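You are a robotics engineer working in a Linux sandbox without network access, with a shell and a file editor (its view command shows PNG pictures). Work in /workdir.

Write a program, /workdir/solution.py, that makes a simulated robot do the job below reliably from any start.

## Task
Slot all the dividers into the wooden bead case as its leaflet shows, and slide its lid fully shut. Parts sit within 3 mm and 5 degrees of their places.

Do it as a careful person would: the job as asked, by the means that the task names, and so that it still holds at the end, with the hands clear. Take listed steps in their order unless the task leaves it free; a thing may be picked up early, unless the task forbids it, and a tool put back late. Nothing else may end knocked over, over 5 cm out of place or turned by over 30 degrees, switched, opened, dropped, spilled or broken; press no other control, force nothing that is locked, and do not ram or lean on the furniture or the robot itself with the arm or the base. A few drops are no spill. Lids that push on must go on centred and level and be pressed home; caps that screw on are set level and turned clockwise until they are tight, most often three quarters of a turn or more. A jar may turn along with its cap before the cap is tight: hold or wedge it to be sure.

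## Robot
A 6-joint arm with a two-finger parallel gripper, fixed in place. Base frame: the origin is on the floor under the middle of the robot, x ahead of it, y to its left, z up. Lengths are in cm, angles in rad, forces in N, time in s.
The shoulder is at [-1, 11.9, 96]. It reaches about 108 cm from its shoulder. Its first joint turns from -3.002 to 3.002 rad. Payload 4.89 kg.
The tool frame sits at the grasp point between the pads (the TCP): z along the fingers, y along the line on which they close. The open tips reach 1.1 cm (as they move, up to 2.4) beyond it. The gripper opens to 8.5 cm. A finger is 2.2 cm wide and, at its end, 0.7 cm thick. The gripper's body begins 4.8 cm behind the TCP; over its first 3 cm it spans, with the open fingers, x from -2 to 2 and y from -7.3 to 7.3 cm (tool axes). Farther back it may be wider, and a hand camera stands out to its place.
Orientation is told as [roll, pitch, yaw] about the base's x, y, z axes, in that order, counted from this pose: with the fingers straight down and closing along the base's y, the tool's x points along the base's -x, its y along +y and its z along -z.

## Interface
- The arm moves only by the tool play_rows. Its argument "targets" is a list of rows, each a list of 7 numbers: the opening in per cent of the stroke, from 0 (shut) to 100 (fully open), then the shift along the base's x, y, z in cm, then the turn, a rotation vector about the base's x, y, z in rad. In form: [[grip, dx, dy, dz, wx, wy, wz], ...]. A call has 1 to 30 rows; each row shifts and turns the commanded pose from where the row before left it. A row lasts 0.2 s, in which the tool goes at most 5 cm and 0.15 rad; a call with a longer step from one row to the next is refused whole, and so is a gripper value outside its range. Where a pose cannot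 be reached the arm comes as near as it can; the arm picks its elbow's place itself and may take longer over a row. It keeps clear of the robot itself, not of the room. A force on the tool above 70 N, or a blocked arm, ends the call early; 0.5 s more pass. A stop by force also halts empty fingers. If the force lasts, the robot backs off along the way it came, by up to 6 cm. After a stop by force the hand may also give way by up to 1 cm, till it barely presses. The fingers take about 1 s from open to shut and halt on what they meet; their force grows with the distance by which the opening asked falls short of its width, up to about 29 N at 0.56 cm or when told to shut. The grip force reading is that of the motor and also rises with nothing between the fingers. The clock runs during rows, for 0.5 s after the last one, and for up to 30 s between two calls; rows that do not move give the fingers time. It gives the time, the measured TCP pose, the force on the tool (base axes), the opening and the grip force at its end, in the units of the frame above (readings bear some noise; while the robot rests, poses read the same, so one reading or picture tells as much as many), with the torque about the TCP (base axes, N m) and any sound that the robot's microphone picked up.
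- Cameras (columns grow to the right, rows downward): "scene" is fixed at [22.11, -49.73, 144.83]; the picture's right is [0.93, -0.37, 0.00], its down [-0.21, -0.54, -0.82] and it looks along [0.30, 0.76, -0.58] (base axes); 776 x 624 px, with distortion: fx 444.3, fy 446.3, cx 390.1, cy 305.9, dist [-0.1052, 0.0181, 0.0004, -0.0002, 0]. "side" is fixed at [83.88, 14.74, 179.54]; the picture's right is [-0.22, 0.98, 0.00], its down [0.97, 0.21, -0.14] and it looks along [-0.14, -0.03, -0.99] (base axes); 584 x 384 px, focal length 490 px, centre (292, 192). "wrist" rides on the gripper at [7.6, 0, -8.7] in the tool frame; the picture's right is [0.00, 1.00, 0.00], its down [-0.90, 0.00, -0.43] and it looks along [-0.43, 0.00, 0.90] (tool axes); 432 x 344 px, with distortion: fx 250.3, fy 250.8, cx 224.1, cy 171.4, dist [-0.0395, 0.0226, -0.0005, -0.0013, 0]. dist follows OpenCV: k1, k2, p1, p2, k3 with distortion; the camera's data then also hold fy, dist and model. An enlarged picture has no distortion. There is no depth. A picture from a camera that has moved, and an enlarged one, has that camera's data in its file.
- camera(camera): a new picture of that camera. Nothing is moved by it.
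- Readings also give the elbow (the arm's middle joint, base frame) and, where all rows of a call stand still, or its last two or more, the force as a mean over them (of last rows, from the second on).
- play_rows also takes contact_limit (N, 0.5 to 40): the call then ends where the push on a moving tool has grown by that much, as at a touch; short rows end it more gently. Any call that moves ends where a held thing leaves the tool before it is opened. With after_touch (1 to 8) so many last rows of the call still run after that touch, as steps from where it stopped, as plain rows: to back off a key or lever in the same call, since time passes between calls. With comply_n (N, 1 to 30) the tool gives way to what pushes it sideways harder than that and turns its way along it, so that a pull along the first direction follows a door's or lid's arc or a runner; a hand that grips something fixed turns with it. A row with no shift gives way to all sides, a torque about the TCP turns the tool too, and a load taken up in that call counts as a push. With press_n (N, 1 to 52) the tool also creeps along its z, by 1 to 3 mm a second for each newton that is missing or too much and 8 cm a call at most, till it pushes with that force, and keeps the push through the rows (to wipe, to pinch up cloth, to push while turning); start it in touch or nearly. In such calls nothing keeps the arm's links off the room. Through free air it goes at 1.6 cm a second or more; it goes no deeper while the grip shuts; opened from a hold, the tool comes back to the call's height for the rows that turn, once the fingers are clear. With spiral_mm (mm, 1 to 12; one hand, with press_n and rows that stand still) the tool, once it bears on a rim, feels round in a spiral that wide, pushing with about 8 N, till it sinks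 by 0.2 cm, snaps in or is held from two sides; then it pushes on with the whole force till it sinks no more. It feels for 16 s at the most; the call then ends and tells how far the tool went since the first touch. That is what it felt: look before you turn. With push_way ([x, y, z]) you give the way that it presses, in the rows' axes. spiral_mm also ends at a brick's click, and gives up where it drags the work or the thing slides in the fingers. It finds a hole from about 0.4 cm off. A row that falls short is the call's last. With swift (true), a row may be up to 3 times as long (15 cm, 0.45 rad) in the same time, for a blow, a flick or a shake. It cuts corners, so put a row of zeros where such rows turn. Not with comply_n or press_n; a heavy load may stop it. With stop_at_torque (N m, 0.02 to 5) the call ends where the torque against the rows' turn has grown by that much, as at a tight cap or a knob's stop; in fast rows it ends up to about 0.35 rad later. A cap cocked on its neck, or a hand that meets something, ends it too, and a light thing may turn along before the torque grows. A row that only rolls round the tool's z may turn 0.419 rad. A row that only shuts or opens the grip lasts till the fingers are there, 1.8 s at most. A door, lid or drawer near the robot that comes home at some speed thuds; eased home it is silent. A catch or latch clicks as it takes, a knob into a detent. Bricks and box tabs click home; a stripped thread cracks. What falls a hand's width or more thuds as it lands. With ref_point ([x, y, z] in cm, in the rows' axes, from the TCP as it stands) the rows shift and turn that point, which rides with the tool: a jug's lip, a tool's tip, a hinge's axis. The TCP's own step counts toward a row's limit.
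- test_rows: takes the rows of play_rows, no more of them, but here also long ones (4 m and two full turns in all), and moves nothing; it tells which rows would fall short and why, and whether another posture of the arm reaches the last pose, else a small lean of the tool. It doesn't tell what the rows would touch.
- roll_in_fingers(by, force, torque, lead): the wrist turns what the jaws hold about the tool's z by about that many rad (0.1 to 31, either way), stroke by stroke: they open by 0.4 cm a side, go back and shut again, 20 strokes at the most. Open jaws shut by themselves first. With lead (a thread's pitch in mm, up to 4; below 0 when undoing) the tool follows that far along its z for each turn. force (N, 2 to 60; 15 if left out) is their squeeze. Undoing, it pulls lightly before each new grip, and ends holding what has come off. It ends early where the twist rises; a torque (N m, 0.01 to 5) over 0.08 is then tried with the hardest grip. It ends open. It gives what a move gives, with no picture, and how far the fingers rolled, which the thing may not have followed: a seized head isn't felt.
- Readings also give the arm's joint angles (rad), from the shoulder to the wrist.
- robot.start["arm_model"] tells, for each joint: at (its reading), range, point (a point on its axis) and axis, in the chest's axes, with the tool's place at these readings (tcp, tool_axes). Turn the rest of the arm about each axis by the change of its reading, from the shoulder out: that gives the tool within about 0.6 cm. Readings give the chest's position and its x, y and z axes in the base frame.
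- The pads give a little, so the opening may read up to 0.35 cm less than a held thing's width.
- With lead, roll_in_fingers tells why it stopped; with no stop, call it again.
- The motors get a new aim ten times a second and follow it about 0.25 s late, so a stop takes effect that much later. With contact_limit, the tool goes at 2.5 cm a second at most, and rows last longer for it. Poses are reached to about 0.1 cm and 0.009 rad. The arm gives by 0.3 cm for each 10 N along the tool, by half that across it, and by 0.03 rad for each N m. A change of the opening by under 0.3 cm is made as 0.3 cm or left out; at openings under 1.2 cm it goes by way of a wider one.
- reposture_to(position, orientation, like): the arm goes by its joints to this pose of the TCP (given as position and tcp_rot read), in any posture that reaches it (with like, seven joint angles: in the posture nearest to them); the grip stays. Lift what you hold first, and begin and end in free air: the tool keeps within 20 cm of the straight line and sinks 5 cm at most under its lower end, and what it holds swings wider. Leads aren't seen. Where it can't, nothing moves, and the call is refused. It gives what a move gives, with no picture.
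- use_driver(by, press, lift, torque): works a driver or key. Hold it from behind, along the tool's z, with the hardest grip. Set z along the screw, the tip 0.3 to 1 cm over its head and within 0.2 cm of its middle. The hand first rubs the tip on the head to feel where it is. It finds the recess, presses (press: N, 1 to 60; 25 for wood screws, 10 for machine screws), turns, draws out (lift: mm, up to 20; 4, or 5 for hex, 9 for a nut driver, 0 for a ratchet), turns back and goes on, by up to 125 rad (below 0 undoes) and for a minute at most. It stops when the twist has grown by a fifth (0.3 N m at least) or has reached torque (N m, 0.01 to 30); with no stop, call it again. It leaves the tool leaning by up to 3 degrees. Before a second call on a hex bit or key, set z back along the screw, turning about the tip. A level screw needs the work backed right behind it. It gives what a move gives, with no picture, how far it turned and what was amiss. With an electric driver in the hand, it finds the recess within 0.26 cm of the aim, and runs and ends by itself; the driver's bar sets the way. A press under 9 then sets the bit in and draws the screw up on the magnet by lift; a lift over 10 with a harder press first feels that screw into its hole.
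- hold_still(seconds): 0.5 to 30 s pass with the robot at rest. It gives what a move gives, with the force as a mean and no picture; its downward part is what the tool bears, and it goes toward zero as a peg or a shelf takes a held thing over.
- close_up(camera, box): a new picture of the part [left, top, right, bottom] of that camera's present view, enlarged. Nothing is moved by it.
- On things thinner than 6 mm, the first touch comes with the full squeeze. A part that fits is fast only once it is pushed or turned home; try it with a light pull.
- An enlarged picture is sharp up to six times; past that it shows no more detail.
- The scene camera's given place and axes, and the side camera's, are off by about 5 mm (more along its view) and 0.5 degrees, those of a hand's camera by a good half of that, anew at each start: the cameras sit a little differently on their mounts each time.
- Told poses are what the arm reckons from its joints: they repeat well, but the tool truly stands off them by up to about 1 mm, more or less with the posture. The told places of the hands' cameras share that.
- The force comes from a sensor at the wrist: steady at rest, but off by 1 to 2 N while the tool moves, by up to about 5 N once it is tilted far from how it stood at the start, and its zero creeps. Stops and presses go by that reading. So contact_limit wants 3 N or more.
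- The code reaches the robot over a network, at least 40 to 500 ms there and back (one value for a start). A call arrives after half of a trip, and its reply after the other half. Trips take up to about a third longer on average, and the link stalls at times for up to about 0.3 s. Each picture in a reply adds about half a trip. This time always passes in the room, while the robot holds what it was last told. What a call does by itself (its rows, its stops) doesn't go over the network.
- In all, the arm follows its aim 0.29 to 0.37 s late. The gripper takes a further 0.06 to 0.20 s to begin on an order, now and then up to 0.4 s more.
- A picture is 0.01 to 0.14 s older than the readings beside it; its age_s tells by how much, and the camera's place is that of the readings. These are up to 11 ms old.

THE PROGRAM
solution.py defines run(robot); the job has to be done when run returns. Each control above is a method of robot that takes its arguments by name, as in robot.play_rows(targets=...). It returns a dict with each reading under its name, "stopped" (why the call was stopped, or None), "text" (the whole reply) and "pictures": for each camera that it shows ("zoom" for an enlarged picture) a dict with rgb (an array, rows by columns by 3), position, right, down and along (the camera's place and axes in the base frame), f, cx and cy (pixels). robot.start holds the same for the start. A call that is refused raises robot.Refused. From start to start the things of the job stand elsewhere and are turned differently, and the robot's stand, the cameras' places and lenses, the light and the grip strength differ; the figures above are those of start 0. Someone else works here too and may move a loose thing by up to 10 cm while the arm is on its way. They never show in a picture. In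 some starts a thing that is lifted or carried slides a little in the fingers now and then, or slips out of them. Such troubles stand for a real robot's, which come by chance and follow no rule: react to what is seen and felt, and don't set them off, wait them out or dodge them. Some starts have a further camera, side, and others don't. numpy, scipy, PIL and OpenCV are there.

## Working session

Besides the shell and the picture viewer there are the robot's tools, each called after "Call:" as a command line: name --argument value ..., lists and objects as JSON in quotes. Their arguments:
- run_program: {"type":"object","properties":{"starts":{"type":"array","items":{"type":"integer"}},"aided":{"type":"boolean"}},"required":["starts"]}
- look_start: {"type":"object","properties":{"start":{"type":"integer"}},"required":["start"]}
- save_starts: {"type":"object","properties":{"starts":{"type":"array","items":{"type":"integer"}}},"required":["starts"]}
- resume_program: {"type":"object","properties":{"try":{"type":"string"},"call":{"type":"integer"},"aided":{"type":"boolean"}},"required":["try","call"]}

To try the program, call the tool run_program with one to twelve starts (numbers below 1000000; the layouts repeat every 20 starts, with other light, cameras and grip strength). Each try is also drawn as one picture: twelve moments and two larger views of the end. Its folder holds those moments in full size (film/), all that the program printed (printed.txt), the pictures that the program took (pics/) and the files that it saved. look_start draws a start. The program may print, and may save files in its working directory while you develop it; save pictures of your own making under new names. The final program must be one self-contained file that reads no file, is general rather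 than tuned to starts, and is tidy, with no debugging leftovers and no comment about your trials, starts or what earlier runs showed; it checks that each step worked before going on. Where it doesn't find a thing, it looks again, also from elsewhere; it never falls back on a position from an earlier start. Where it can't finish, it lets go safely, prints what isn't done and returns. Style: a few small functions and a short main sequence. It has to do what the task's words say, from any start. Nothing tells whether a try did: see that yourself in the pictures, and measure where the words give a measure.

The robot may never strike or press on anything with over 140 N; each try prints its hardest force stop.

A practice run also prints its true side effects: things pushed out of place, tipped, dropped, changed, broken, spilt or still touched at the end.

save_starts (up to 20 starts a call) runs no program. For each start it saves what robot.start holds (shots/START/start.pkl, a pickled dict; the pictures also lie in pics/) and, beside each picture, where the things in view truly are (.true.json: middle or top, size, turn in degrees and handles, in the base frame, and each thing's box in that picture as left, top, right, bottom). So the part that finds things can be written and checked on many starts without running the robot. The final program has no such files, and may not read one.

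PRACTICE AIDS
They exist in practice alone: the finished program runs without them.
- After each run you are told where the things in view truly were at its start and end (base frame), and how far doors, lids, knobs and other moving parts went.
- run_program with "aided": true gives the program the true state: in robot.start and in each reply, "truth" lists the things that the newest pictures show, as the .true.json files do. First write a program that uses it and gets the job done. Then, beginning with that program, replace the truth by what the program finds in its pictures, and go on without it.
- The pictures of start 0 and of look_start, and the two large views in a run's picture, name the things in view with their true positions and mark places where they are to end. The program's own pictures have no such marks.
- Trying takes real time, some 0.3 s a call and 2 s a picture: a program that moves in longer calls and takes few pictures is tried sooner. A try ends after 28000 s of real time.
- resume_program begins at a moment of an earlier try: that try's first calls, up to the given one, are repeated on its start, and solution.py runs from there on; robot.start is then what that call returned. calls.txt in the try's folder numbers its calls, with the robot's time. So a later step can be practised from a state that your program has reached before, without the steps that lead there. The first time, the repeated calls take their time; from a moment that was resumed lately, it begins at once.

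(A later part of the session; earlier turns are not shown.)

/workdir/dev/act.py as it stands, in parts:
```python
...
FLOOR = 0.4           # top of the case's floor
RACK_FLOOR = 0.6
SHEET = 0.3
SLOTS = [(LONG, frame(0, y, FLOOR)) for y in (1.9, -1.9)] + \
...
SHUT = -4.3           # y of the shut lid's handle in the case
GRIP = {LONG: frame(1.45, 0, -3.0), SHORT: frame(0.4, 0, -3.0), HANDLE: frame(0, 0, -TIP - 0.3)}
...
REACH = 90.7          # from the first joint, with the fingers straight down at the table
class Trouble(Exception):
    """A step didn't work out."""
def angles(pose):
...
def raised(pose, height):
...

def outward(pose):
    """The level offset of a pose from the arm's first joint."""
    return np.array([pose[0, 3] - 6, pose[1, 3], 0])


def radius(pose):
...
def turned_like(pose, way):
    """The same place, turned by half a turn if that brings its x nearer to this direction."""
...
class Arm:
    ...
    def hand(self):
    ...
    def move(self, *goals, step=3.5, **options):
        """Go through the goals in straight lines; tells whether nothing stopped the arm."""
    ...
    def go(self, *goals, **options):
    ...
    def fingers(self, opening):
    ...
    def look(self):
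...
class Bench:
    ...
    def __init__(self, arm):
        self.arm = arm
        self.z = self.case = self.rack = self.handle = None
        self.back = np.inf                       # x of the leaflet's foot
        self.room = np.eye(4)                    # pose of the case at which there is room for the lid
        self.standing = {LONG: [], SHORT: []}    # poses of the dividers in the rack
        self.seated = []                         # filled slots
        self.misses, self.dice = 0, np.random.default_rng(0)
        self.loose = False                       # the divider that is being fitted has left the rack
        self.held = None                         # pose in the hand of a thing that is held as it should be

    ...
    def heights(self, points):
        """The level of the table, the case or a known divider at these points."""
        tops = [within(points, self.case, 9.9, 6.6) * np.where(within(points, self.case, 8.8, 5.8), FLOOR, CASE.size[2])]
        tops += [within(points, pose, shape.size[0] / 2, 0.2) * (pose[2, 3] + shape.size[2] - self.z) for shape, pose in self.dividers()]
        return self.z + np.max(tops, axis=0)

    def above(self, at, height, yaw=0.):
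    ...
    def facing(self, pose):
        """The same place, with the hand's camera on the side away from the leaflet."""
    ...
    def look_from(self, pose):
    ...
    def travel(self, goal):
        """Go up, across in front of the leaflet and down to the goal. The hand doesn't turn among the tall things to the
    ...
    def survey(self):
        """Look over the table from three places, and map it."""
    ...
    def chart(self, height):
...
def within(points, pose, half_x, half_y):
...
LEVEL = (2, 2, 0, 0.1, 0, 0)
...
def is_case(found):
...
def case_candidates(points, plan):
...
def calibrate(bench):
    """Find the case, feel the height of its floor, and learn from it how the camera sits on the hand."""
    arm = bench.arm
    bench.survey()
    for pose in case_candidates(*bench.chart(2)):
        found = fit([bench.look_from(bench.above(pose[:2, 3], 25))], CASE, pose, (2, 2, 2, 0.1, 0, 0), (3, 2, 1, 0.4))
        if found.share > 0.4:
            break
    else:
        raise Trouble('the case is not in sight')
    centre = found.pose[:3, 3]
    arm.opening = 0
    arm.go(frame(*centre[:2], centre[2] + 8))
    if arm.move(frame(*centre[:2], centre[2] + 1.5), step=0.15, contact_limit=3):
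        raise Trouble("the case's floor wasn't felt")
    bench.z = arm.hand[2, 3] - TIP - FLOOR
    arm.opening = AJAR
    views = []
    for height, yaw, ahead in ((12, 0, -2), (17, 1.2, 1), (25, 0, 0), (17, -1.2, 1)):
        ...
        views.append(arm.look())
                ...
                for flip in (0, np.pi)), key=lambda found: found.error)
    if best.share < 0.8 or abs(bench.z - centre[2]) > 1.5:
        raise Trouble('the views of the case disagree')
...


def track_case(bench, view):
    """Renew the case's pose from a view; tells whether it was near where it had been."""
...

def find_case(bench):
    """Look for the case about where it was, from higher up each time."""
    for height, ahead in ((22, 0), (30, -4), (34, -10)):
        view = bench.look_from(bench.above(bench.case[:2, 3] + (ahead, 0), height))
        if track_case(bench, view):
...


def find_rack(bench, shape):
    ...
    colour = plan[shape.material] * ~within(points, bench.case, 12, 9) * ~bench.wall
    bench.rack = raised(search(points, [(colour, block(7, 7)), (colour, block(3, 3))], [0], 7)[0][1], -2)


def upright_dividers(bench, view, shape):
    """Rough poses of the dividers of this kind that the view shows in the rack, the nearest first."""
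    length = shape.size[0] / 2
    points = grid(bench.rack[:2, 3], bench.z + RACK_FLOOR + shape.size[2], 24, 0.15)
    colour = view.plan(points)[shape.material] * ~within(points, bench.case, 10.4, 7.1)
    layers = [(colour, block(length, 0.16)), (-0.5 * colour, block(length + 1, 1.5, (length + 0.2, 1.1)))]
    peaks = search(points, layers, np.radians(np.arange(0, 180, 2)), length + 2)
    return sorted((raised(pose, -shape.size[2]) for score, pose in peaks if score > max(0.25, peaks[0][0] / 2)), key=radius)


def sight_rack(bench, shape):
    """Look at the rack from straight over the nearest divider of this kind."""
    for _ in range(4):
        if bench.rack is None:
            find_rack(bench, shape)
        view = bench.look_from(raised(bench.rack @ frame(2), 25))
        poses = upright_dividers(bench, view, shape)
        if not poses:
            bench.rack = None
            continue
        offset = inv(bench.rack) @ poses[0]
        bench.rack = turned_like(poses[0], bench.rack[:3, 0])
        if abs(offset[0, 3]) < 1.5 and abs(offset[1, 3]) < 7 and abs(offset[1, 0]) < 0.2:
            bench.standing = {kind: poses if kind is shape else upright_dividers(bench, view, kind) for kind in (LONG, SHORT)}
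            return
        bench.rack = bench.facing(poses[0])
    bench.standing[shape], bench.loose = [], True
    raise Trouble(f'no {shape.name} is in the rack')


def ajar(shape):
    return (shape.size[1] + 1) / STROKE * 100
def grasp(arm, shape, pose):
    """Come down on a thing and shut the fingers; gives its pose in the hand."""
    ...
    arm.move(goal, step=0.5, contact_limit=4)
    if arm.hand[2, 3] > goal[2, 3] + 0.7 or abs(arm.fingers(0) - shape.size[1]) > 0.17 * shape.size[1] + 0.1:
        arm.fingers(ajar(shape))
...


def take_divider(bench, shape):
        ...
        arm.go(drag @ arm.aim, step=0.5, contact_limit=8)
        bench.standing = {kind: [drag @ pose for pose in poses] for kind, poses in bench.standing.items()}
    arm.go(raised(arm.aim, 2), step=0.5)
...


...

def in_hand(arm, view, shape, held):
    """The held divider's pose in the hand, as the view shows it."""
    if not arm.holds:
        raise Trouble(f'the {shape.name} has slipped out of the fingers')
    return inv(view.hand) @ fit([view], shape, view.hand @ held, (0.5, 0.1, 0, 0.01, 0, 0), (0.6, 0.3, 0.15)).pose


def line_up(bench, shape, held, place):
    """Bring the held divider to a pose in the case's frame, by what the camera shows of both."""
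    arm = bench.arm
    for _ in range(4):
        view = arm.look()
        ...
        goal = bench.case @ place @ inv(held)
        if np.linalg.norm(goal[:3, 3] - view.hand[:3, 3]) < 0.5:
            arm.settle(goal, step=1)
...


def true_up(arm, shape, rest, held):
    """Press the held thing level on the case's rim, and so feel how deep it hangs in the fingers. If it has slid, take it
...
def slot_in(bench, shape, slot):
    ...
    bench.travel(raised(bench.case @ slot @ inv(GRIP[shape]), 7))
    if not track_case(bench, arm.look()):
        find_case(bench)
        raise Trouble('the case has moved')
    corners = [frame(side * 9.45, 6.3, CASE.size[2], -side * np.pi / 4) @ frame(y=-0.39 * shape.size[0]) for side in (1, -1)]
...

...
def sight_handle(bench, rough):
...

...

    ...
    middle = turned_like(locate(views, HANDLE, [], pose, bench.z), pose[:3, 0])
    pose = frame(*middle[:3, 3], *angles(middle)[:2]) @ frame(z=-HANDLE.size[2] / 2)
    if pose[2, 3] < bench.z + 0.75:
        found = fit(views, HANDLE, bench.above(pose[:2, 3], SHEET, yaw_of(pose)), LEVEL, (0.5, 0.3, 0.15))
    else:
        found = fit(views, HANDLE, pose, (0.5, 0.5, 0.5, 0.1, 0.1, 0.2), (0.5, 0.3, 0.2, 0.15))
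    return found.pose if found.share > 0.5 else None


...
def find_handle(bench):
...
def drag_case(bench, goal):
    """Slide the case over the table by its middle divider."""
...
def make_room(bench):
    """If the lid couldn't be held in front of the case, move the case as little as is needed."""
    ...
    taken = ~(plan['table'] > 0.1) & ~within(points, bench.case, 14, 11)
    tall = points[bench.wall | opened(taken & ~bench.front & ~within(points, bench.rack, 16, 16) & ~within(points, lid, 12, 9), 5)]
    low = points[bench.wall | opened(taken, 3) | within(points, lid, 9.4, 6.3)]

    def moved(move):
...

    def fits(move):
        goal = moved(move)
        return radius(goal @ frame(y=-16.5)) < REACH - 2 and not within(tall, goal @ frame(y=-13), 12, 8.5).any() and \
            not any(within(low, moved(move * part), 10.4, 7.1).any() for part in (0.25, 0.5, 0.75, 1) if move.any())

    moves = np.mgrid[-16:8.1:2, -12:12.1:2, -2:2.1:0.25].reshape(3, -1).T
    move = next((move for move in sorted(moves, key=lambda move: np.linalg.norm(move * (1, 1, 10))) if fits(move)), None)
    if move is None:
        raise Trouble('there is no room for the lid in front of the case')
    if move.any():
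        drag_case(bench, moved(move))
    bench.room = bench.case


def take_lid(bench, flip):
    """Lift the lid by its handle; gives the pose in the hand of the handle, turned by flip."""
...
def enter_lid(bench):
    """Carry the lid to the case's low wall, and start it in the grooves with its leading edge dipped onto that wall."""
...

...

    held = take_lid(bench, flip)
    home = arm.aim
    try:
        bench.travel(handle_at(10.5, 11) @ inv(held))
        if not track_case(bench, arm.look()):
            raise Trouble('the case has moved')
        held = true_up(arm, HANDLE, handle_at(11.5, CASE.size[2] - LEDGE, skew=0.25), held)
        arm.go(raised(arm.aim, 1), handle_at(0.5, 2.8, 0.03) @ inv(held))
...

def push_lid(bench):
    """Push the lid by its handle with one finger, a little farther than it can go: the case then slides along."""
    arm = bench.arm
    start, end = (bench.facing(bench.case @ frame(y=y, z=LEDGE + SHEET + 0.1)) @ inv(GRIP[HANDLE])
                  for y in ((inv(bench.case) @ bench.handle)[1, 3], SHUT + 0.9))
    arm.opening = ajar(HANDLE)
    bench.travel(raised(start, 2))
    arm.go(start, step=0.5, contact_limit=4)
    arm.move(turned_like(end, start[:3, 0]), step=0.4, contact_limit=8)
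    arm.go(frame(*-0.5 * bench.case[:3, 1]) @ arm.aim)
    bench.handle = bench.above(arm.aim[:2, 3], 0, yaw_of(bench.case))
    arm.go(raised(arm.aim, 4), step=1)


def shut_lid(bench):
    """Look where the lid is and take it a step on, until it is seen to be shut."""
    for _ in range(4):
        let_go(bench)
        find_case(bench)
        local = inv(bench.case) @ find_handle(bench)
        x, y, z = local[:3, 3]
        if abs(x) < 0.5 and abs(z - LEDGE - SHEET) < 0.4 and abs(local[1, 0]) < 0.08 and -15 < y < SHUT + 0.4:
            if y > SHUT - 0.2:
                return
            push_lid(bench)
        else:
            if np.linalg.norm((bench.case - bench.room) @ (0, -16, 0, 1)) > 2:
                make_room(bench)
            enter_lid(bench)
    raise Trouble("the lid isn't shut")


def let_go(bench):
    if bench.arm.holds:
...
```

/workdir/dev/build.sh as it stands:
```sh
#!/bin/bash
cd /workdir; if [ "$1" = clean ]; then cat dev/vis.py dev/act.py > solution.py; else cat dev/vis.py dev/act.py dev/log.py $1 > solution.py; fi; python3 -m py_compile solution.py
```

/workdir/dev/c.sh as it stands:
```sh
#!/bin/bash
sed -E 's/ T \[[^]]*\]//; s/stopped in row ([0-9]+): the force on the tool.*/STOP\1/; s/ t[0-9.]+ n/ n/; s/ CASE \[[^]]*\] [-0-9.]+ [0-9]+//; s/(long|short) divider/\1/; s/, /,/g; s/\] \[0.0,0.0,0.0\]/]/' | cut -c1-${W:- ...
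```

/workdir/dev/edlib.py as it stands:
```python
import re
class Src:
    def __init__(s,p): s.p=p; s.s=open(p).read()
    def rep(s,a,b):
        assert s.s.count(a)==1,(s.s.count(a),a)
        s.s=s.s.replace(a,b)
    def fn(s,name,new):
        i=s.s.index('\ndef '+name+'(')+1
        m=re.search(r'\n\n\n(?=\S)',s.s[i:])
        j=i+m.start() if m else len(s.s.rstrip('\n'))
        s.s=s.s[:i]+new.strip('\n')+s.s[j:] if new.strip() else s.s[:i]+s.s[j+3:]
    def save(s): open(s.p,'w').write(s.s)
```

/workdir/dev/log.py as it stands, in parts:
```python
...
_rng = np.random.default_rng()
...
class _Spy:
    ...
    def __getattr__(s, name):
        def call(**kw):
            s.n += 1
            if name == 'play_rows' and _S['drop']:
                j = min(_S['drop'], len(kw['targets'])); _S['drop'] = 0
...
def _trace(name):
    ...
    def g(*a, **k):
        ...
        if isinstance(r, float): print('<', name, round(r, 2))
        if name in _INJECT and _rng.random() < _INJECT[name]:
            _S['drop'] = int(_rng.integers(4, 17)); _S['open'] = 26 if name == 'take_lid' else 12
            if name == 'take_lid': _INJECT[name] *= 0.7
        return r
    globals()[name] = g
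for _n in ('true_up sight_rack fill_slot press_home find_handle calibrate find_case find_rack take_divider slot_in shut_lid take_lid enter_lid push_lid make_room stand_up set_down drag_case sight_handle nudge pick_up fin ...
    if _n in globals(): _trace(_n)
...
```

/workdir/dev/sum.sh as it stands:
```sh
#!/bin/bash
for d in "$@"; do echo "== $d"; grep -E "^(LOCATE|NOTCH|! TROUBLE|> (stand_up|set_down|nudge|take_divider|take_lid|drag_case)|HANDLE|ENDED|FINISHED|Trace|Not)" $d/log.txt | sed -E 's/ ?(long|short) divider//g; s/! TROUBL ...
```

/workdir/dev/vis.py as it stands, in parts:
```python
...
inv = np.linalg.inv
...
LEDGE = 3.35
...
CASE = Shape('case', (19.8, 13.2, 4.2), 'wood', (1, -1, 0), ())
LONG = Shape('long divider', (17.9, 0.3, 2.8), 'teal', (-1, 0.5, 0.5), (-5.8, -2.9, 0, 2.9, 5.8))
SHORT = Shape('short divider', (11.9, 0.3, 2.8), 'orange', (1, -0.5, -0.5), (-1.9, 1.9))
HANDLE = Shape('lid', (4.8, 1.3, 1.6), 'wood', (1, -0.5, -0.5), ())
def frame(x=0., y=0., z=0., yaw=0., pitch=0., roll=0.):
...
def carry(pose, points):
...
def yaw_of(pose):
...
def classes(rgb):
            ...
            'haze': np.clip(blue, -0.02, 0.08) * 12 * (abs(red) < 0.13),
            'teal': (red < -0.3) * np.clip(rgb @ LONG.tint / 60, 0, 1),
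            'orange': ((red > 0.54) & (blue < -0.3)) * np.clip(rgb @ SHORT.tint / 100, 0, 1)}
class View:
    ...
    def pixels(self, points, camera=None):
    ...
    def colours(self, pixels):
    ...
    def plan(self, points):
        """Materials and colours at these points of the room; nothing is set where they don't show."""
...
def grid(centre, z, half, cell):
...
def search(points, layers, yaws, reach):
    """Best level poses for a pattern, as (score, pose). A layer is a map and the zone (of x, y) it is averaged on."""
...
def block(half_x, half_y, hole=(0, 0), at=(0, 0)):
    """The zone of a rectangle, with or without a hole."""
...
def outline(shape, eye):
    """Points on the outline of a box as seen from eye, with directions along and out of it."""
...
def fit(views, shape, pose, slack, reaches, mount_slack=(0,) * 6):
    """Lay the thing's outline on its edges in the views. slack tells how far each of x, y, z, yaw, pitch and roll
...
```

```bash
cat /tmp/bash_jobs.1000/5a366d4f1f0b/stdout /tmp/bash_jobs.1000/5a366d4f1f0b/stderr
```

```text
100 l 75 / 99 7 7 6 | s 90 73 69 69 65 62 / 90 90 83 74 72 | s 94 93 93 71 / 94 89 82 68 | s 95 95 94 74 / 95 89 81 67 67 | s 92 84 / 93 72
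101 l 79 / 99 7 7 | s 91 81 76 72 68 / 91 91 86 79 72 53 | s 96 94 93 59 / 95 92 86 75 | s 96 88 39 39 39 39 / 93 73 71 10 10 10 | s 96 / 92 27 22 17 12 12
102 l 63 / 99 7 7 6 | s 84 71 69 64 61 / 93 89 87 83 76 10 | s 95 93 93 64 25 / 95 92 87 76 | s 97 83 62 / 93 75 73 8 | s 94 20 / 86 38 10 10 9 9
103 l 66 / 98 7 7 | s 86 80 79 75 69 / 90 86 86 78 74 | s 96 90 88 86 / 93 93 91 70 | s 83 74 / 93 71
104 l 68 / 99 7 7 | s 90 76 70 67 66 / 90 88 86 72 71 | s 87 77 76 73 / 92 91 89 70 | s 90 79 / 91 71 14
105 l 81 81 / 98 7 7 6 | s 81 81 81 81 81 81 / 92 85 85 85 82 82 | s 95 94 94 94 94 91 / 93 88 88 88 88 73 | s 95 95 95 95 85 85 / 88 69 68 | s 91 91 91 91 13 / 78 19 6
106 l 67 / 98 6 | s 58 54 54 49 44 / 92 91 86 70 61 | s 77 71 70 32 32 / 88 83 66 58 | s 80 74 23 23 / 90 81 47 | s 78 71 31 31 / 91 83 53 53 | s 42 / 60
107 l 72 / 99 7 7 | s 75 67 66 63 60 / 89 84 82 76 72 | s 90 84 84 84 / 93 90 87 72 | s 92 85 / 92 73 7
```

```bash
cd /workdir; cat > /tmp/ed.py <<'EOF'
import sys; sys.path.insert(0,'dev')
from edlib import Src
v=Src('dev/vis.py')
v.rep("""            'teal': (red""","""            'faint teal': np.clip((-red - 0.1) / 0.3, 0, 1),
            'faint orange': np.clip((red - 0.45) / 0.25, 0, 1) * (blue < -0.25),
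            'teal': (red""")
v.save()
a=Src('dev/act.py')
a.fn('upright_dividers','''
def upright_dividers(bench, view, shape):
    """Rough poses of the dividers of this kind that the view shows in the rack, the nearest first."""
    length = shape.size[0] / 2
    points = grid(bench.front_divider[:2, 3], bench.z + RACK_FLOOR + shape.size[2], 24, 0.15)
    colour = view.plan(points)['faint ' + shape.material] * ~within(points, bench.case, 10.4, 7.1)
    layers = [(colour, block(length, 0.16)), (-0.5 * colour, block(length + 1, 1.5, (length + 0.2, 1.1)))]
    poses = []
    for score, pose in search(points, layers, np.radians(np.arange(0, 180, 2)), length + 2):
        if score > 0.35 and not any(within(pose[:3, 3], other, length, 2) for other in poses):
            poses.append(raised(pose, -shape.size[2]))
    return sorted(poses, key=radius)
''')
a.fn('sight_rack','''
def sight_rack(bench, shape):
    """Look at the rack from straight over the nearest divider of this kind. The farthest of all marks the rack's end."""
    for _ in range(4):
        if bench.front_divider is None:
            find_rack(bench, shape)
        view = bench.look_from(raised(bench.front_divider @ frame(2), 25))
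        poses = upright_dividers(bench, view, shape)
        if not poses:
            bench.front_divider = None
            continue
        offset = inv(bench.front_divider) @ poses[0]
        bench.front_divider = bench.facing(poses[0])
        if abs(offset[0, 3]) < 1.5 and abs(offset[1, 3]) < 7 and abs(offset[1, 0]) < 0.2:
            bench.standing = {kind: poses if kind is shape else upright_dividers(bench, view, kind) for kind in (LONG, SHORT)}
            last = max(sum(bench.standing.values(), []), key=radius)
            bench.rack = min((last @ frame(y=y, z=-RACK_FLOOR) for y in (-9, 9)), key=radius)
            return
    bench.standing[shape], bench.loose = [], True
    raise Trouble(f'no {shape.name} is in the rack')
''')
a.rep("    bench.rack = raised(search(points","    bench.front_divider = raised(search(points")
a.rep("self.z = self.case = self.rack = self.handle = None","self.z = self.case = self.front_divider = self.handle = None\n        self.rack = np.eye(4)")
a.rep('''        """The level of the table, the case or a known divider at these points."""
        tops = [within(points, self.case, 9.9, 6.6) * np.where(within(points, self.case, 8.8, 5.8), FLOOR, CASE.size[2])]
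''','''        """The level of the table, the case, the rack or a known divider at these points."""
        tops = [within(points, self.case, 9.9, 6.6) * np.where(within(points, self.case, 8.8, 5.8), FLOOR, CASE.size[2]),
                within(points, self.rack, 5.1, 10.6) * np.where(within(points, self.rack, 3.2, 10.6), RACK_FLOOR, COMBS)]
''')
a.rep("RACK_FLOOR = 0.6\n","RACK_FLOOR, COMBS = 0.6, 1.6\n")
a.rep("        bench.standing = {kind: [drag","        bench.rack = drag @ bench.rack\n        bench.standing = {kind: [drag")
a.rep("within(points, bench.rack, 16, 16)","within(points, bench.rack, 12, 15)")
a.fn('in_hand','''
def in_hand(arm, view, shape, held):
    """The held thing's pose in the hand, as the view shows it: first where its colour ends, then by its outline."""
    if not arm.holds:
        raise Trouble(f'the {shape.name} has slipped out of the fingers')
    shifts = np.arange(-2.5, 2.5, 0.05)
    line = carry(view.hand @ held, np.outer(shifts - shape.size[0] / 2, (1, 0, 0)))
    colour = np.log(view.colours(view.pixels(line)) + 5) @ shape.tint
    rough = view.hand @ held @ frame(shifts[np.argmax(np.cumsum(0.8 * np.median(colour[-15:]) - colour))])
    return inv(view.hand) @ fit([view], shape, rough, (0.5, 0.1, 0, 0.01, 0, 0), (0.3, 0.15)).pose
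''')
a.rep('''        if not track_case(bench, arm.look()):
            raise Trouble('the case has moved')
        held = true_up(arm, HANDLE''','''        found = fit([arm.look()], CASE, bench.case, LEVEL, (0.5, 0.2))
        if min(found.counts[:2]) < 8 or np.linalg.norm(found.pose - bench.case) > 0.4:
            raise Trouble('the case has moved')
        held = true_up(arm, HANDLE''')
a.rep('''    pose = frame(*middle[:3, 3], *angles(middle)[:2]) @ frame(z=-HANDLE.size[2] / 2)
    if pose[2, 3] < bench.z + 0.75:
        found = fit(views, HANDLE, bench.above(pose[:2, 3], SHEET, yaw_of(pose)), LEVEL, (0.5, 0.3, 0.15))
    else:
        found = fit(views, HANDLE, pose, (0.5, 0.5, 0.5, 0.1, 0.1, 0.2), (0.5, 0.3, 0.2, 0.15))
''','''    pose = frame(*middle[:3, 3], *angles(middle)[:2]) @ frame(z=-0.6 * HANDLE.size[2])
    found = fit(views, HANDLE, pose, (0.5, 0.5, 0.5, 0.1, 0.1, 0.2), (0.5, 0.3, 0.2, 0.15))
    if found.pose[2, 3] < bench.z + 0.6:
        found = fit(views, HANDLE, bench.above(found.pose[:2, 3], SHEET, yaw_of(found.pose)), LEVEL, (0.3, 0.15))
''')
a.rep('''        return radius(goal @ frame(y=-16.5)) < REACH - 2 and not within(tall, goal @ frame(y=-13), 12, 8.5).any() and \\
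            not any(within(low, moved(move * part), 10.4, 7.1).any() for part in (0.25, 0.5, 0.75, 1) if move.any())
''','''        if radius(goal @ frame(y=-16.5)) > REACH - 2 or within(tall, goal @ frame(y=-13), 12, 8.5).any():
            return False
        return not move.any() or not (within(low, goal, 11.4, 8.1).any() or
                                      any(within(low, moved(move * part), 10.4, 7.1).any() for part in (0.25, 0.5, 0.75)))
''')
a.save()
EOF
python3 /tmp/ed.py; echo "_INJECT['take_lid'] = 1.0" > dev/inj_lid.py; dev/build.sh dev/inj_lid.py
```

```text
(no output)
```

Call:
run_program --starts '[108,109,110,111,112,113]' --aided true

```text
start 108: the program ran to its end; ended at 110 s after 63 calls; force stops 0; side effects: none; picture: runs/019_start108/film.png
truly, at the start (base frame, cm): wooden bead case middle [60.2, -4.8, 76.1], turned -11.0 degrees; long divider middle [60.8, 18.5, 76.0], turned -102.0 degrees; long divider middle [69.6, 16.6, 76.0], turned -102.0 degrees; short divider middle [55.0, 19.8, 76.0], turned -102.0 degrees; short divider middle [57.9, 19.2, 76.0], turned -102.0 degrees; short divider middle [63.7, 17.9, 76.0], turned -102.0 degrees; short divider middle [66.7, 17.3, 76.0], turned -102.0 degrees; short divider middle [72.5, 16.0, 76.0], turned -102.0 degrees; sliding lid middle [56.8, -31.5, 74.9], turned 83.0 degrees; case leaflet middle [83.1, 2.3, 88.9], turned -88.0 degrees; sample stand middle [72.1, -40.5, 82.3], turned -70.0 degrees; divider rack middle [63.7, 17.9, 74.8], turned -102.0 degrees; gold spacer bead middle [60.3, -51.0, 75.4], turned -90.0 degrees; purple round bead middle [65.5, -51.0, 75.7], turned -90.0 degrees; pink melon bead middle [55.1, -51.0, 75.8], turned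 -90.0 degrees
truly, at the end (base frame, cm): wooden bead case middle [53.0, -11.1, 76.1], turned -10.0 degrees; long divider middle [60.8, 18.5, 76.0], turned -102.0 degrees; long divider middle [69.6, 16.6, 76.0], turned -102.0 degrees; short divider middle [55.0, 19.8, 76.0], turned -102.0 degrees; short divider middle [57.9, 19.2, 76.0], turned -102.0 degrees; short divider middle [63.7, 17.9, 76.0], turned -102.0 degrees; short divider middle [66.7, 17.3, 76.0], turned -102.0 degrees; short divider middle [72.5, 16.0, 76.0], turned -102.0 degrees; sliding lid middle [56.8, -31.5, 74.9], turned 83.0 degrees; case leaflet middle [83.1, 2.3, 88.9], turned -88.0 degrees; divider rack middle [63.7, 17.9, 74.8], turned -102.0 degrees; sample stand middle [72.1, -40.5, 82.3], turned -70.0 degrees; pink melon bead middle [55.1, -51.0, 75.8], turned -90.0 degrees; gold spacer bead middle [60.3, -51.0, 75.4], turned -90.0 degrees; pin board middle [62.9, -51.0, 74.7], turned -90.0 degrees
Not done: 7 dividers aren't in, and the lid isn't shut (the views of the case disagree).
3 troubles

start 109: the program ran to its end; ended at 688 s after 340 calls; force stops 0; side effects: none; picture: runs/019_start109/film.png
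truly, at the start (base frame, cm): wooden bead case middle [70.3, -6.5, 76.1], turned 51.0 degrees; long divider middle [69.1, 19.2, 76.0], turned -91.0 degrees; long divider middle [78.1, 19.1, 76.0], turned -91.0 degrees; short divider middle [63.1, 19.3, 76.0], turned -91.0 degrees; short divider middle [66.1, 19.3, 76.0], turned -91.0 degrees; short divider middle [72.1, 19.2, 76.0], turned -91.0 degrees; short divider middle [75.1, 19.1, 76.0], turned -91.0 degrees; short divider middle [81.1, 19.0, 76.0], turned -91.0 degrees; sliding lid middle [66.9, -29.3, 74.9], turned -171.0 degrees; case leaflet middle [89.9, 1.5, 88.9], turned -90.0 degrees; divider rack middle [72.1, 19.2, 74.8], turned -91.0 degrees
truly, at the end (base frame, cm): wooden bead case middle [66.1, -6.3, 76.1], turned 21.0 degrees; long divider middle [65.4, -4.5, 75.8], turned -159.0 degrees; long divider middle [66.8, -8.1, 75.8], turned -159.0 degrees; short divider middle [60.7, -8.4, 75.8], turned 111.0 degrees; short divider middle [71.5, -4.2, 75.8], turned 111.0 degrees; short divider middle [63.4, -7.3, 75.8], turned 111.0 degrees; short divider middle [68.9, -5.3, 75.8], turned 111.0 degrees; short divider middle [66.1, -6.3, 75.8], turned -69.0 degrees; sliding lid middle [66.2, -6.5, 78.2], turned 21.0 degrees; case leaflet middle [90.5, 1.5, 88.9], turned -92.0 degrees; divider rack middle [72.4, 19.2, 74.8], turned -91.0 degrees; sample stand middle [82.1, -45.5, 82.3], turned -70.0 degrees
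FINISHED
1 troubles

start 110: the program ran to its end; ended at 722 s after 388 calls; force stops 0; side effects: none; picture: runs/019_start110/film.png
truly, at the start (base frame, cm): wooden bead case middle [67.3, 10.7, 76.1], turned -12.0 degrees; long divider middle [66.1, 30.1, 76.0], turned -76.0 degrees; long divider middle [74.8, 32.3, 76.0], turned -76.0 degrees; short divider middle [60.3, 28.5, 76.0], turned -76.0 degrees; short divider middle [63.2, 29.3, 76.0], turned -76.0 degrees; short divider middle [69.0, 30.8, 76.0], turned -76.0 degrees; short divider middle [71.9, 31.6, 76.0], turned -76.0 degrees; short divider middle [77.7, 33.1, 76.0], turned -76.0 degrees; sliding lid middle [68.4, -14.8, 74.9], turned 8.0 degrees; case leaflet middle [89.1, 10.0, 88.9], turned -90.0 degrees; sample stand middle [77.1, -30.5, 82.3], turned -70.0 degrees
truly, at the end (base frame, cm): wooden bead case middle [67.4, 11.2, 76.1], turned -13.0 degrees; long divider middle [67.9, 13.0, 75.8], turned -13.0 degrees; long divider middle [67.0, 9.3, 75.8], turned -13.0 degrees; short divider middle [61.8, 12.4, 75.8], turned 77.0 degrees; short divider middle [73.1, 9.9, 75.8], turned 77.0 degrees; short divider middle [64.6, 11.8, 75.8], turned 77.0 degrees; short divider middle [70.3, 10.5, 75.8], turned 77.0 degrees; short divider middle [67.4, 11.2, 75.8], turned 77.0 degrees; sliding lid middle [67.4, 3.4, 78.0], turned -15.0 degrees; case leaflet middle [89.1, 10.0, 88.9], turned -90.0 degrees; sample stand middle [77.1, -30.5, 82.3], turned -70.0 degrees; divider rack middle [68.4, 30.6, 74.8], turned -76.0 degrees; pin board middle [67.9, -41.0, 74.7], turned -90.0 degrees; pink melon bead middle [60.1, -41.0, 75.8], turned -90.0 degrees
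Not done: 0 dividers aren't in, and the lid isn't shut (the lid has moved).
8 troubles

start 111: the program ran to its end; ended at 924 s after 383 calls; force stops 0; side effects: none; picture: runs/019_start111/film.png
truly, at the start (base frame, cm): wooden bead case middle [79.7, 13.4, 76.1], turned -83.0 degrees; long divider middle [73.6, 39.7, 76.0], turned -93.0 degrees; long divider middle [82.6, 39.2, 76.0], turned -93.0 degrees; short divider middle [67.6, 40.1, 76.0], turned -93.0 degrees; short divider middle [70.6, 39.9, 76.0], turned -93.0 degrees; short divider middle [76.6, 39.6, 76.0], turned -93.0 degrees; short divider middle [79.6, 39.4, 76.0], turned -93.0 degrees; short divider middle [85.6, 39.0, 76.0], turned -93.0 degrees; sliding lid middle [68.6, -14.0, 74.9], turned 116.0 degrees
truly, at the end (base frame, cm): wooden bead case middle [79.8, 13.5, 76.1], turned -84.0 degrees; long divider middle [81.7, 13.7, 75.8], turned 96.0 degrees; long divider middle [77.9, 13.3, 75.8], turned 96.0 degrees; short divider middle [79.2, 19.3, 75.8], turned -174.0 degrees; short divider middle [80.5, 7.7, 75.8], turned -174.0 degrees; short divider middle [79.5, 16.4, 75.8], turned -174.0 degrees; short divider middle [80.1, 10.6, 75.8], turned -174.0 degrees; short divider middle [85.5, 39.0, 76.0], turned -93.0 degrees; sliding lid middle [68.6, -14.0, 74.9], turned 116.0 degrees; divider rack middle [76.5, 39.6, 74.8], turned -93.0 degrees; case leaflet middle [97.9, 17.3, 88.9], turned -92.0 degrees
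Not done: 1 dividers aren't in, and the lid isn't shut (no short divider is in the rack).
16 troubles

start 112: the program ran to its end; ended at 956 s after 441 calls; force stops 0; side effects: none; picture: runs/019_start112/film.png
truly, at the start (base frame, cm): wooden bead case middle [64.6, 1.8, 76.1], turned -144.0 degrees; long divider middle [61.5, 31.0, 76.0], turned -109.0 degrees; long divider middle [70.0, 28.1, 76.0], turned -109.0 degrees; short divider middle [55.8, 32.9, 76.0], turned -109.0 degrees; short divider middle [58.6, 32.0, 76.0], turned -109.0 degrees; short divider middle [64.3, 30.0, 76.0], turned -109.0 degrees; short divider middle [67.2, 29.0, 76.0], turned -109.0 degrees; short divider middle [72.8, 27.1, 76.0], turned -109.0 degrees; sliding lid middle [60.2, -27.0, 74.9], turned 135.0 degrees; case leaflet middle [87.8, 0.2, 88.9], turned -89.0 degrees; sample stand middle [77.1, -35.5, 82.3], turned -70.0 degrees; pink melon bead middle [60.1, -46.0, 75.8], turned -90.0 degrees
truly, at the end (base frame, cm): wooden bead case middle [66.7, -0.4, 76.1], turned -139.0 degrees; long divider middle [68.0, -1.9, 75.8], turned -139.0 degrees; long divider middle [65.5, 1.0, 75.8], turned -139.0 degrees; short divider middle [71.2, 3.3, 75.8], turned 131.0 degrees; short divider middle [62.4, -4.2, 75.8], turned 131.0 degrees; short divider middle [69.0, 1.4, 75.8], turned 131.0 degrees; short divider middle [64.6, -2.3, 75.8], turned 131.0 degrees; short divider middle [66.7, -0.4, 75.8], turned 131.0 degrees; sliding lid middle [60.5, 7.4, 78.2], turned -144.0 degrees
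Not done: 0 dividers aren't in, and the lid isn't shut (there is no room for the lid in front of the case).
8 troubles

start 113: the program ran to its end; ended at 710 s after 374 calls; force stops 0; side effects: none; picture: runs/019_start113/film.png
truly, at the start (base frame, cm): wooden bead case middle [60.1, 9.3, 76.1], turned 99.0 degrees; long divider middle [66.3, 32.8, 76.0], turned -64.0 degrees; long divider middle [74.4, 36.7, 76.0], turned -64.0 degrees; short divider middle [60.9, 30.2, 76.0], turned -64.0 degrees; short divider middle [63.6, 31.5, 76.0], turned -64.0 degrees; short divider middle [69.0, 34.1, 76.0], turned -64.0 degrees; short divider middle [71.7, 35.4, 76.0], turned -64.0 degrees; short divider middle [77.1, 38.0, 76.0], turned -64.0 degrees; sliding lid middle [56.2, -20.3, 74.9], turned 94.0 degrees; case leaflet middle [82.7, 1.1, 88.9], turned -90.0 degrees; divider rack middle [69.0, 34.1, 74.8], turned -64.0 degrees
truly, at the end (base frame, cm): wooden bead case middle [53.6, 9.2, 76.1], turned 98.0 degrees; long divider middle [51.7, 8.9, 75.8], turned -82.0 degrees; long divider middle [55.5, 9.5, 75.8], turned -82.0 degrees; short divider middle [54.4, 3.4, 75.8], turned 8.0 degrees; short divider middle [52.8, 14.9, 75.8], turned 8.0 degrees; short divider middle [54.0, 6.3, 75.8], turned 8.0 degrees; short divider middle [53.2, 12.1, 75.8], turned 8.0 degrees; short divider middle [53.5, 9.2, 75.8], turned 8.0 degrees; sliding lid middle [53.9, 9.2, 78.2], turned 98.0 degrees; case leaflet middle [82.7, 1.1, 88.9], turned -90.0 degrees; divider rack middle [68.8, 34.0, 74.8], turned -65.0 degrees; sample stand middle [72.1, -30.5, 82.3], turned -70.0 degrees
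FINISHED
3 troubles
```

```bash
cd /workdir; grep -E "fit|TROUBLE|STOP|stopped" runs/019_start108/log.txt | dev/c.sh | cut -c1-150| head -14; echo; grep -B14 -m1 "no short" runs/019_start111/log.txt | dev/c.sh | grep -v "^>" | cut -c1-110; for s in 110 112 113; do echo "== $s"; grep -E "TROUBLE|^HANDLE|INJ|drag_case" runs/019_start$s/log.txt | sed -E 's/ t[0-9].*INJ/ INJ/' | cut -c1-80 | head -9; done
```

```text
    fit case [60.26,-4.52,74.12] [168.4,0.0,0.0] d [0.33,-0.42,0.12] [0.4,0.0,0.0] share 0.99 n [93,50,0] err 0.044
  11 n30 [60.29,-4.6,79.94] [0.0,0.004,0.0] F [0.4,0.2,1.7] gap 0.0 STOP17
    fit case [60.26,-4.52,77.16] [168.4,0.0,0.0] d [0.0,0.0,0.0] [-0.0,0.0,0.0] share 0.00 n [0,0,0] err 1.000 mount [0.0,0.0,0.0]
    fit case [60.26,-4.52,77.16] [-11.6,0.0,0.0] d [-0.0,0.0,0.0] share 0.00 n [0,0,0] err 1.000 mount [0.0,0.0,0.0] [0.0,0.0,0.0]
! TROUBLE in calibrate the views of the case disagree
    fit case [53.01,-10.89,73.98] [169.5,0.0,0.0] d [-0.06,0.38,-3.18] [-2.5,0.0,0.0] share 0.76 n [95,33,0] err 0.267
  32 n14 [53.02,-11.07,76.73] [0.002,-0.005,0.0] F [0.4,-0.5,0.8] gap 0.0 STOP7
    fit case [52.94,-11.1,73.95] [167.1,0.0,0.0] d [0.03,0.22,0.0] [-2.5,0.0,0.0] share 0.56 n [241,96,0] err 0.528 mount [-0.06,-0.14,0.04] [2.2,-0.8
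    fit case [52.98,-11.15,73.95] [-10.2,0.0,0.0] d [0.01,-0.26,0.0] [0.3,0.0,0.0] share 0.71 n [296,131,0] err 0.304 mount [-0.19,0.07,-0.08] [-0.2,0
! TROUBLE in calibrate the views of the case disagree
    fit case [52.99,-10.85,73.98] [169.5,0.0,0.0] d [1.51,0.17,0.03] [1.5,0.0,0.0] share 0.74 n [93,23,0] err 0.295
  53 n14 [52.95,-10.95,76.74] [0.002,-0.004,0.002] F [0.0,0.5,0.4] gap 0.0 STOP8
    fit case [52.95,-11.09,73.96] [167.0,0.0,0.0] d [-0.01,0.24,0.0] [-2.6,0.0,0.0] share 0.54 n [238,83,0] err 0.542 mount [-0.04,-0.11,0.04] [2.2,-0
    fit case [52.98,-11.13,73.96] [-10.4,0.0,0.0] d [0.04,-0.27,0.0] share 0.70 n [295,130,0] err 0.306 mount [-0.13,0.09,-0.09] [-0.0,0.0,0.1]

  236 n30 [79.82,40.51,84.46] [0.0,0.004,1.496] F [-0.2,0.7,0.8] gap 1.28 
  237 n5 [79.89,40.51,99.46] [-0.003,0.002,1.496] F [0.2,0.5,0.7] gap 1.28 
  238 camera 
    search [(0.85,[85.1,38.6],86),(0.48,[81.1,42.1],176),(0.17,[80.8,35.6],2)]
  239 n22 [80.42,40.42,99.63] [-0.002,0.002,-0.072] F [-0.5,0.6,1.1] gap 1.28 
  240 camera 
    search [(0.94,[85.0,39.4],86),(0.29,[80.3,36.4],178),(0.26,[80.6,42.6],176)]
  241 n23 [81.03,39.24,99.56] [0.0,0.002,1.499] F [0.5,0.7,1.0] gap 1.28 
  242 camera 
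    search [(0.77,[85.1,38.5],86),(0.57,[80.5,41.9],176),(0.17,[80.8,34.6],174)]
  243 n23 [80.26,40.6,99.62] [-0.004,0.002,-0.072] F [0.1,0.3,0.6] gap 1.28 
  244 camera 
    search [(0.94,[85.0,39.4],86),(0.29,[80.3,36.4],178),(0.26,[80.6,42.5],176)]
! TROUBLE in sight_rack no short is in the rack
== 110
HANDLE [8.02, -28.34, 0.3] [19.6, 0.0, 0.0]
  279 INJECTED in row 14: the held thing left the tool
! TROUBLE in enter_lid INJECTED in row 14: the held thing left the tool
HANDLE [1.24, -12.49, 1.15] [-3.5, 0.6, 17.0]
! TROUBLE in take_lid the fingers missed the lid
HANDLE [1.26, -12.27, 1.19] [-4.3, 1.6, 13.1]
! TROUBLE in take_lid the lid has moved
HANDLE [1.31, -12.25, 1.21] [-4.2, 0.2, 14.0]
! TROUBLE in take_lid the fingers missed the lid
== 112
HANDLE [16.57, 20.13, 0.3] [-80.6, 0.0, 0.0]
  281 INJECTED in row 10: the held thing left the tool
! TROUBLE in enter_lid INJECTED in row 10: the held thing left the tool
HANDLE [10.64, 7.11, 4.21] [-78.6, 1.4, -19.1]
  300 INJECTED in row 16: the held thing left the tool
! TROUBLE in enter_lid INJECTED in row 16: the held thing left the tool
HANDLE [3.54, -3.1, 4.58] [-23.0, 1.7, 0.3]
HANDLE [-0.68, -14.01, 3.41] [-4.7, 0.8, 2.1]
! TROUBLE in make_room there is no room for the lid in front of the case
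== 113
HANDLE [-29.03, 4.36, 0.3] [-4.7, 0.0, 0.0]
> drag_case
  278 INJECTED in row 8: the held thing left the tool
! TROUBLE in enter_lid INJECTED in row 8: the held thing left the tool
HANDLE [-21.24, -4.61, 0.3] [-2.8, 0.0, 0.0]
  297 INJECTED in row 12: the held thing left the tool
! TROUBLE in enter_lid INJECTED in row 12: the held thing left the tool
HANDLE [-2.95, -6.98, 4.14] [0.6, 4.3, -0.2]
  317 INJECTED in row 4: the held thing left the tool
```

```bash
cd /workdir; sed -n '/^HANDLE \[3.54/,/^HANDLE \[-0.68/p' runs/019_start112/log.txt | dev/c.sh | grep -vE "^>|search" | head -34; sed -n '/^HANDLE \[1.24/,$p' runs/019_start110/log.txt | grep -E "fit lid|STOP|stopped in|LOCATE|gap 1.[3-9]" | dev/c.sh | head -8
```

```text
HANDLE [3.54,-3.1,4.58] [-23.0,1.7,0.3]
  312 n5 [61.94,2.64,87.27] [-0.002,-0.028,0.223] F [-0.1,-0.4,0.2] gap 2.88 
  313 camera 
    fit lid [60.01,2.19,78.5] [-167.2,1.7,0.3] d [-0.0,-0.01,0.0] [-0.1,0.0,-0.0] share 0.95 n [38,9,12] err 0.185
  314 n2 [59.96,2.19,83.25] [-0.002,-0.028,0.223] F [-0.5,-0.7,0.1] gap 2.88 
  315 n5 [60.0,2.19,81.24] [-0.002,-0.028,0.223] F [-1.3,-0.3,0.1] gap 2.88 
  316 n1 [60.0,2.19,81.24] [-0.002,-0.028,0.223] F [-1.7,-0.3,0.1] gap 1.4 
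  317 n5 [59.98,2.19,83.18] [-0.002,-0.028,0.223] F [-0.9,-0.2,-0.7] gap 1.4 
< take_lid [-0.06,-0.0,-2.74]
  318 n9 [61.03,6.99,91.38] [0.002,0.002,0.621] F [-1.2,-0.5,-1.0] gap 1.4 
  319 camera  HELD sliding lid [-0.06,-4.0,-2.07] yaw -144.0 tilt 2
    fit case [64.65,1.74,73.91] [-144.1,0.0,0.0] d [0.04,-0.02,0.0] share 0.97 n [82,69,0] err 0.070
  320 n3 [60.88,5.52,83.77] [-0.005,0.0,0.873] F [-0.5,-0.6,0.1] gap 1.4 
  321 n12 [60.96,5.53,81.25] [-0.005,-0.009,0.871] F [-1.3,-1.6,2.2] gap 1.4 STOP10
  322 camera  HELD sliding lid [-0.07,-4.01,-2.07] yaw -130.0 tilt 1
    fit lid [61.02,5.53,78.41] [49.9,0.0,-0.3] d [0.03,-0.03,0.0] share 0.94 n [0,6,11] err 0.453
  323 n2 [60.88,5.53,82.17] [-0.002,0.0,0.871] F [-1.0,-0.8,-1.0] gap 1.4 
< true_up [0.01,-0.03,-2.84] [0.0,0.5,0.0]
  324 n5 [55.06,14.92,83.47] [0.031,0.0,0.632] F [-1.0,-0.5,-0.3] gap 1.4 
  325 n3 [55.0,14.94,81.11] [0.031,0.0,0.632] F [-0.9,-0.1,-0.4] gap 1.4 
  326 n1 [55.07,14.87,81.2] [0.033,0.0,0.623] F [-1.2,-0.4,-0.5] gap 1.4 
  327 n1 [55.14,14.95,81.17] [0.038,-0.009,0.623] F [-0.8,-0.5,-0.7] gap 1.4 
  328 n1 [55.13,14.95,81.15] [0.03,-0.012,0.623] F [-1.2,-0.6,-0.3] gap 1.4 
  329 n30 [57.93,11.07,80.32] [0.005,0.0,0.628] F [-2.1,0.0,0.3] gap 1.4 
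  330 n3 [58.21,10.6,80.33] [0.004,0.0,0.63] F [-1.3,0.5,0.3] gap 1.4 
  331 n1 [58.21,10.59,80.33] [0.003,0.0,0.628] F [-0.5,-0.5,0.1] gap 2.33 
  332 n5 [58.21,10.59,84.3] [0.003,0.0,0.628] F [-1.0,-0.8,-0.2] gap 2.33 
  333 n14 [64.65,1.7,95.81] [0.002,0.009,0.003] F [-1.1,-0.6,-0.7] gap 2.33 
  334 camera 
    fit case [64.76,1.8,73.91] [-139.4,0.0,0.0] d [-0.08,-0.01,0.0] [4.7,0.0,0.0] share 0.30 n [0,46,0] err 0.712
    fit case [66.75,-0.52,73.91] [-139.3,0.0,0.0] d [-0.77,-1.61,0.0] [0.7,0.0,0.0] share 0.95 n [66,63,32] err 0.091
  335 n5 [58.19,10.6,97.78] [0.002,0.009,0.003] F [-1.3,-0.8,0.1] gap 2.33 
  336 camera 
  337 n11 [66.48,3.92,94.77] [0.007,0.012,0.698] F [-0.5,-0.6,-0.4] gap 2.33 
    fit lid [65.72,-1.81,75.14] [-16.7,0.8,17.0] d [-0.0,-0.02,-0.0] [-0.6,0.0,0.0] share 0.92 n [37,9,11] err 0.370
  294 n5 [65.74,-1.85,78.37] [0.003,0.014,-0.29] F [0.7,-1.7,2.1] gap 2.89 STOP5
  295 n1 [65.73,-1.85,78.44] [0.005,0.014,-0.284] F [0.2,-2.1,2.2] gap 1.65 
LOCATE 3 lid [65.74,-1.68,76.19] [-15.3,7.7,43.4] TRUE ([66.8,1.8,77.6],-16.0,25)
    fit lid [65.78,-1.56,75.18] [-17.0,1.6,13.1] d [0.14,0.12,-0.04] [-1.7,-6.1,13.3] share 0.92 n [110,27,35] err 0.262 mount [0.26,-0.08,-0.4] [0.3,0.2,-0.2]
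    fit lid [65.8,-1.58,75.17] [-17.5,1.7,13.1] d [0.03,-0.01,-0.0] [-0.6,0.0,-0.0] share 0.46 n [9,7,11] err 0.680
LOCATE 4 lid [65.73,-1.71,76.26] [-17.2,4.0,44.4] TRUE ([66.8,1.8,77.6],-16.0,25)
    fit lid [65.8,-1.56,75.2] [-16.8,0.2,14.0] d [0.1,0.16,-0.1] [0.3,-3.8,14.0] share 0.97 n [113,32,35] err 0.235 mount [0.26,-0.08,-0.4] [0.3,0.2,-0.2]
```

```bash
cd /workdir; cat > /tmp/ed.py <<'EOF'
import sys; sys.path.insert(0,'dev')
from edlib import Src
a=Src('dev/act.py')
a.rep('''    arm = bench.arm
    bench.survey()
    for pose in case_candidates(*bench.chart(2)):''','''    arm, bench.z = bench.arm, None
    bench.survey()
    for pose in case_candidates(*bench.chart(2)):''')
a.rep("if best.share < 0.8 or abs","if not is_case(best) or abs")
a.rep('''        if score > 0.35 and not any(within(pose[:3, 3], other, length, 2) for other in poses):
''','''        if score > 0.35 and all(abs(pose[:3, 0] @ other[:3, 0]) > 0.98 and not within(pose[:3, 3], other, length, 2) for other in poses):
''')
a.rep("> 0.17 * shape.size[1] + 0.1:","> 0.45 * shape.size[1]:")
a.fn('true_up','''
def true_up(arm, shape, rest, held, askew=False):
    """Press the held thing level on the case's rim, and so feel how deep it hangs in the fingers. If it has slid or was
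    taken askew, take it anew there. Gives its pose in the hand."""
    for _ in range(3):
        arm.go(raised(rest @ inv(held), 2.6))
        if arm.move(raised(arm.aim, -4.6), step=0.4, contact_limit=12):
            raise Trouble(f'the {shape.name} has slipped out of the fingers')
        pose = arm.hand @ held
        felt = inv(arm.hand) @ frame(*pose[:2, 3], rest[2, 3], yaw_of(pose), 0, angles(pose)[2])
        seen = in_hand(arm, arm.look(), shape, felt)
        if not askew and distance(seen, held) < 0.35 and distance(seen, GRIP[shape]) < 0.6:
            arm.go(raised(arm.aim, 1), step=1)
            return seen
        pose = arm.hand @ seen
        arm.fingers(ajar(shape))
        held, askew = grasp(arm, shape, frame(*pose[:3, 3], yaw_of(pose))), False
    raise Trouble(f'the {shape.name} keeps sliding in the fingers')
''')
a.rep('''def outward(pose):''','''def distance(pose, other):
    return np.linalg.norm((pose - other)[:3, 3])


def outward(pose):''')
a.rep("np.linalg.norm(goal[:3, 3] - view.hand[:3, 3]) < 0.5","distance(goal, view.hand) < 0.5")
a.rep("np.linalg.norm(found.pose - bench.case) > 0.4","distance(found.pose, bench.case) > 0.4")
a.rep('''    find_case(bench)
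    if np.linalg.norm(bench.case - goal) > 1.5:
        raise Trouble("the case didn't follow the hand")
''','')
a.rep('''    def fits(move):
        goal = moved(move)
        if radius(goal @ frame(y=-16.5)) > REACH - 2 or within(tall, goal @ frame(y=-13), 12, 8.5).any():''','''    def fits(move, margin):
        goal = moved(move)
        if radius(goal @ frame(y=-16.5)) > REACH - 2 or within(tall, goal @ frame(y=-12.7), 9.4 + margin, 6.3 + margin).any():''')
a.rep('''    moves = np.mgrid[-16:8.1:2, -12:12.1:2, -2:2.1:0.25].reshape(3, -1).T
    move = next((move for move in sorted(moves, key=lambda move: np.linalg.norm(move * (1, 1, 10))) if fits(move)), None)
''','''    moves = sorted(np.mgrid[-16:8.1:2, -12:12.1:2, -2:2.1:0.25].reshape(3, -1).T, key=lambda move: np.linalg.norm(move * (1, 1, 10)))
    move = next((move for margin in (2.6, 1.2) for move in moves if fits(move, margin)), None)
''')
a.rep('''    if move.any():
        drag_case(bench, moved(move))
    bench.room = bench.case
''','''    bench.room = moved(move)
    if move.any():
        drag_case(bench, bench.room)
''')
a.fn('take_lid','''
def take_handle(bench, handle):
    """Grasp the lid's handle; gives its pose in the hand."""
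    bench.arm.opening = 34
    bench.travel(handle @ inv(GRIP[HANDLE]) @ frame(z=2.5))
    return grasp(bench.arm, HANDLE, handle)
''')
a.rep('''    held = take_lid(bench, flip)
    home = arm.aim
    try:
''','''    held = take_handle(bench, bench.handle @ flip)
    home = arm.aim
    try:
        arm.go(raised(home, 2), step=0.5)
''')
a.rep("skew=0.25), held)","skew=0.25), held, bench.handle[2, 3] > bench.z + 0.6)")
a.fn('push_lid','''
def push_lid(bench):
    """Push the lid by its handle with one finger, a little farther than it can go: the case then slides along.
    A lid that sits askew in its grooves is straightened first."""
    arm = bench.arm
    handle = bench.facing(bench.above(bench.handle[:2, 3], LEDGE + SHEET + 0.1, yaw_of(bench.handle)))
    local = inv(bench.case) @ handle

    def hand_at(y):
        return turned_like(bench.case @ frame(0, y, local[2, 3]), handle[:3, 0]) @ inv(GRIP[HANDLE])

    if abs(local[1, 0]) > 0.03:
        take_handle(bench, handle)
        arm.move(hand_at(local[1, 3] - 0.5), hand_at(max(local[1, 3], SHUT - 6)), step=0.2, contact_limit=8)
        arm.fingers(ajar(HANDLE))
    else:
        arm.opening = ajar(HANDLE)
        bench.travel(raised(hand_at(local[1, 3]), 2))
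        arm.go(hand_at(local[1, 3]), step=0.5, contact_limit=4)
    arm.move(hand_at(SHUT + 0.9), step=0.4, contact_limit=8)
    arm.go(frame(*-0.5 * bench.case[:3, 1]) @ arm.aim)
    bench.handle = bench.above(arm.aim[:2, 3], 0, yaw_of(bench.case))
    arm.go(raised(arm.aim, 4), step=1)
''')
a.fn('shut_lid','''
def shut_lid(bench):
    """Look where the lid is and take it a step on, until it is seen to be shut."""
    for _ in range(6):
        let_go(bench)
        find_case(bench)
        local = inv(bench.case) @ find_handle(bench)
        x, y, z = local[:3, 3]
        in_grooves = abs(x) < 1.5 and -17 < y < SHUT + 0.5 and 2.9 < z < 4 and min(local[0, 0], local[2, 2]) > 0.985
        if in_grooves and y > SHUT - 0.2:
            return
        if in_grooves:
            push_lid(bench)
        elif z < 0.6 and distance(bench.case @ frame(y=-16), bench.room @ frame(y=-16)) > 2:
            make_room(bench)
        else:
            enter_lid(bench)
    raise Trouble("the lid isn't shut")
''')
a.save()
l=Src('dev/log.py')
l.rep(" take_lid enter_lid"," take_handle enter_lid")
l.rep("""        if name in _INJECT and _rng.random() < _INJECT[name]:
            _S['drop'] = int(_rng.integers(4, 17)); _S['open'] = 26 if name == 'take_lid' else 12
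            if name == 'take_lid': _INJECT[name] *= 0.7
""","""        if name in _INJECT and _rng.random() < _INJECT[name]:
            _S['drop'] = int(_rng.integers(4, 17)); _S['open'] = 26 if name == 'take_handle' else 12
            if name == 'take_handle': _INJECT[name] *= 0.7; _S['skip'] = 1
""")
l.rep("            if name == 'play_rows' and _S['drop']:","            skip = _S.pop('skip', 0)\n            if name == 'play_rows' and _S['drop'] and not skip:")
l.save()
EOF
python3 /tmp/ed.py; sed -i 's/take_lid/take_handle/g' dev/sum.sh; echo "_INJECT['take_handle'] = 1.0" > dev/inj_lid.py; dev/build.sh dev/inj_lid.py
```

```text
(no output)
```

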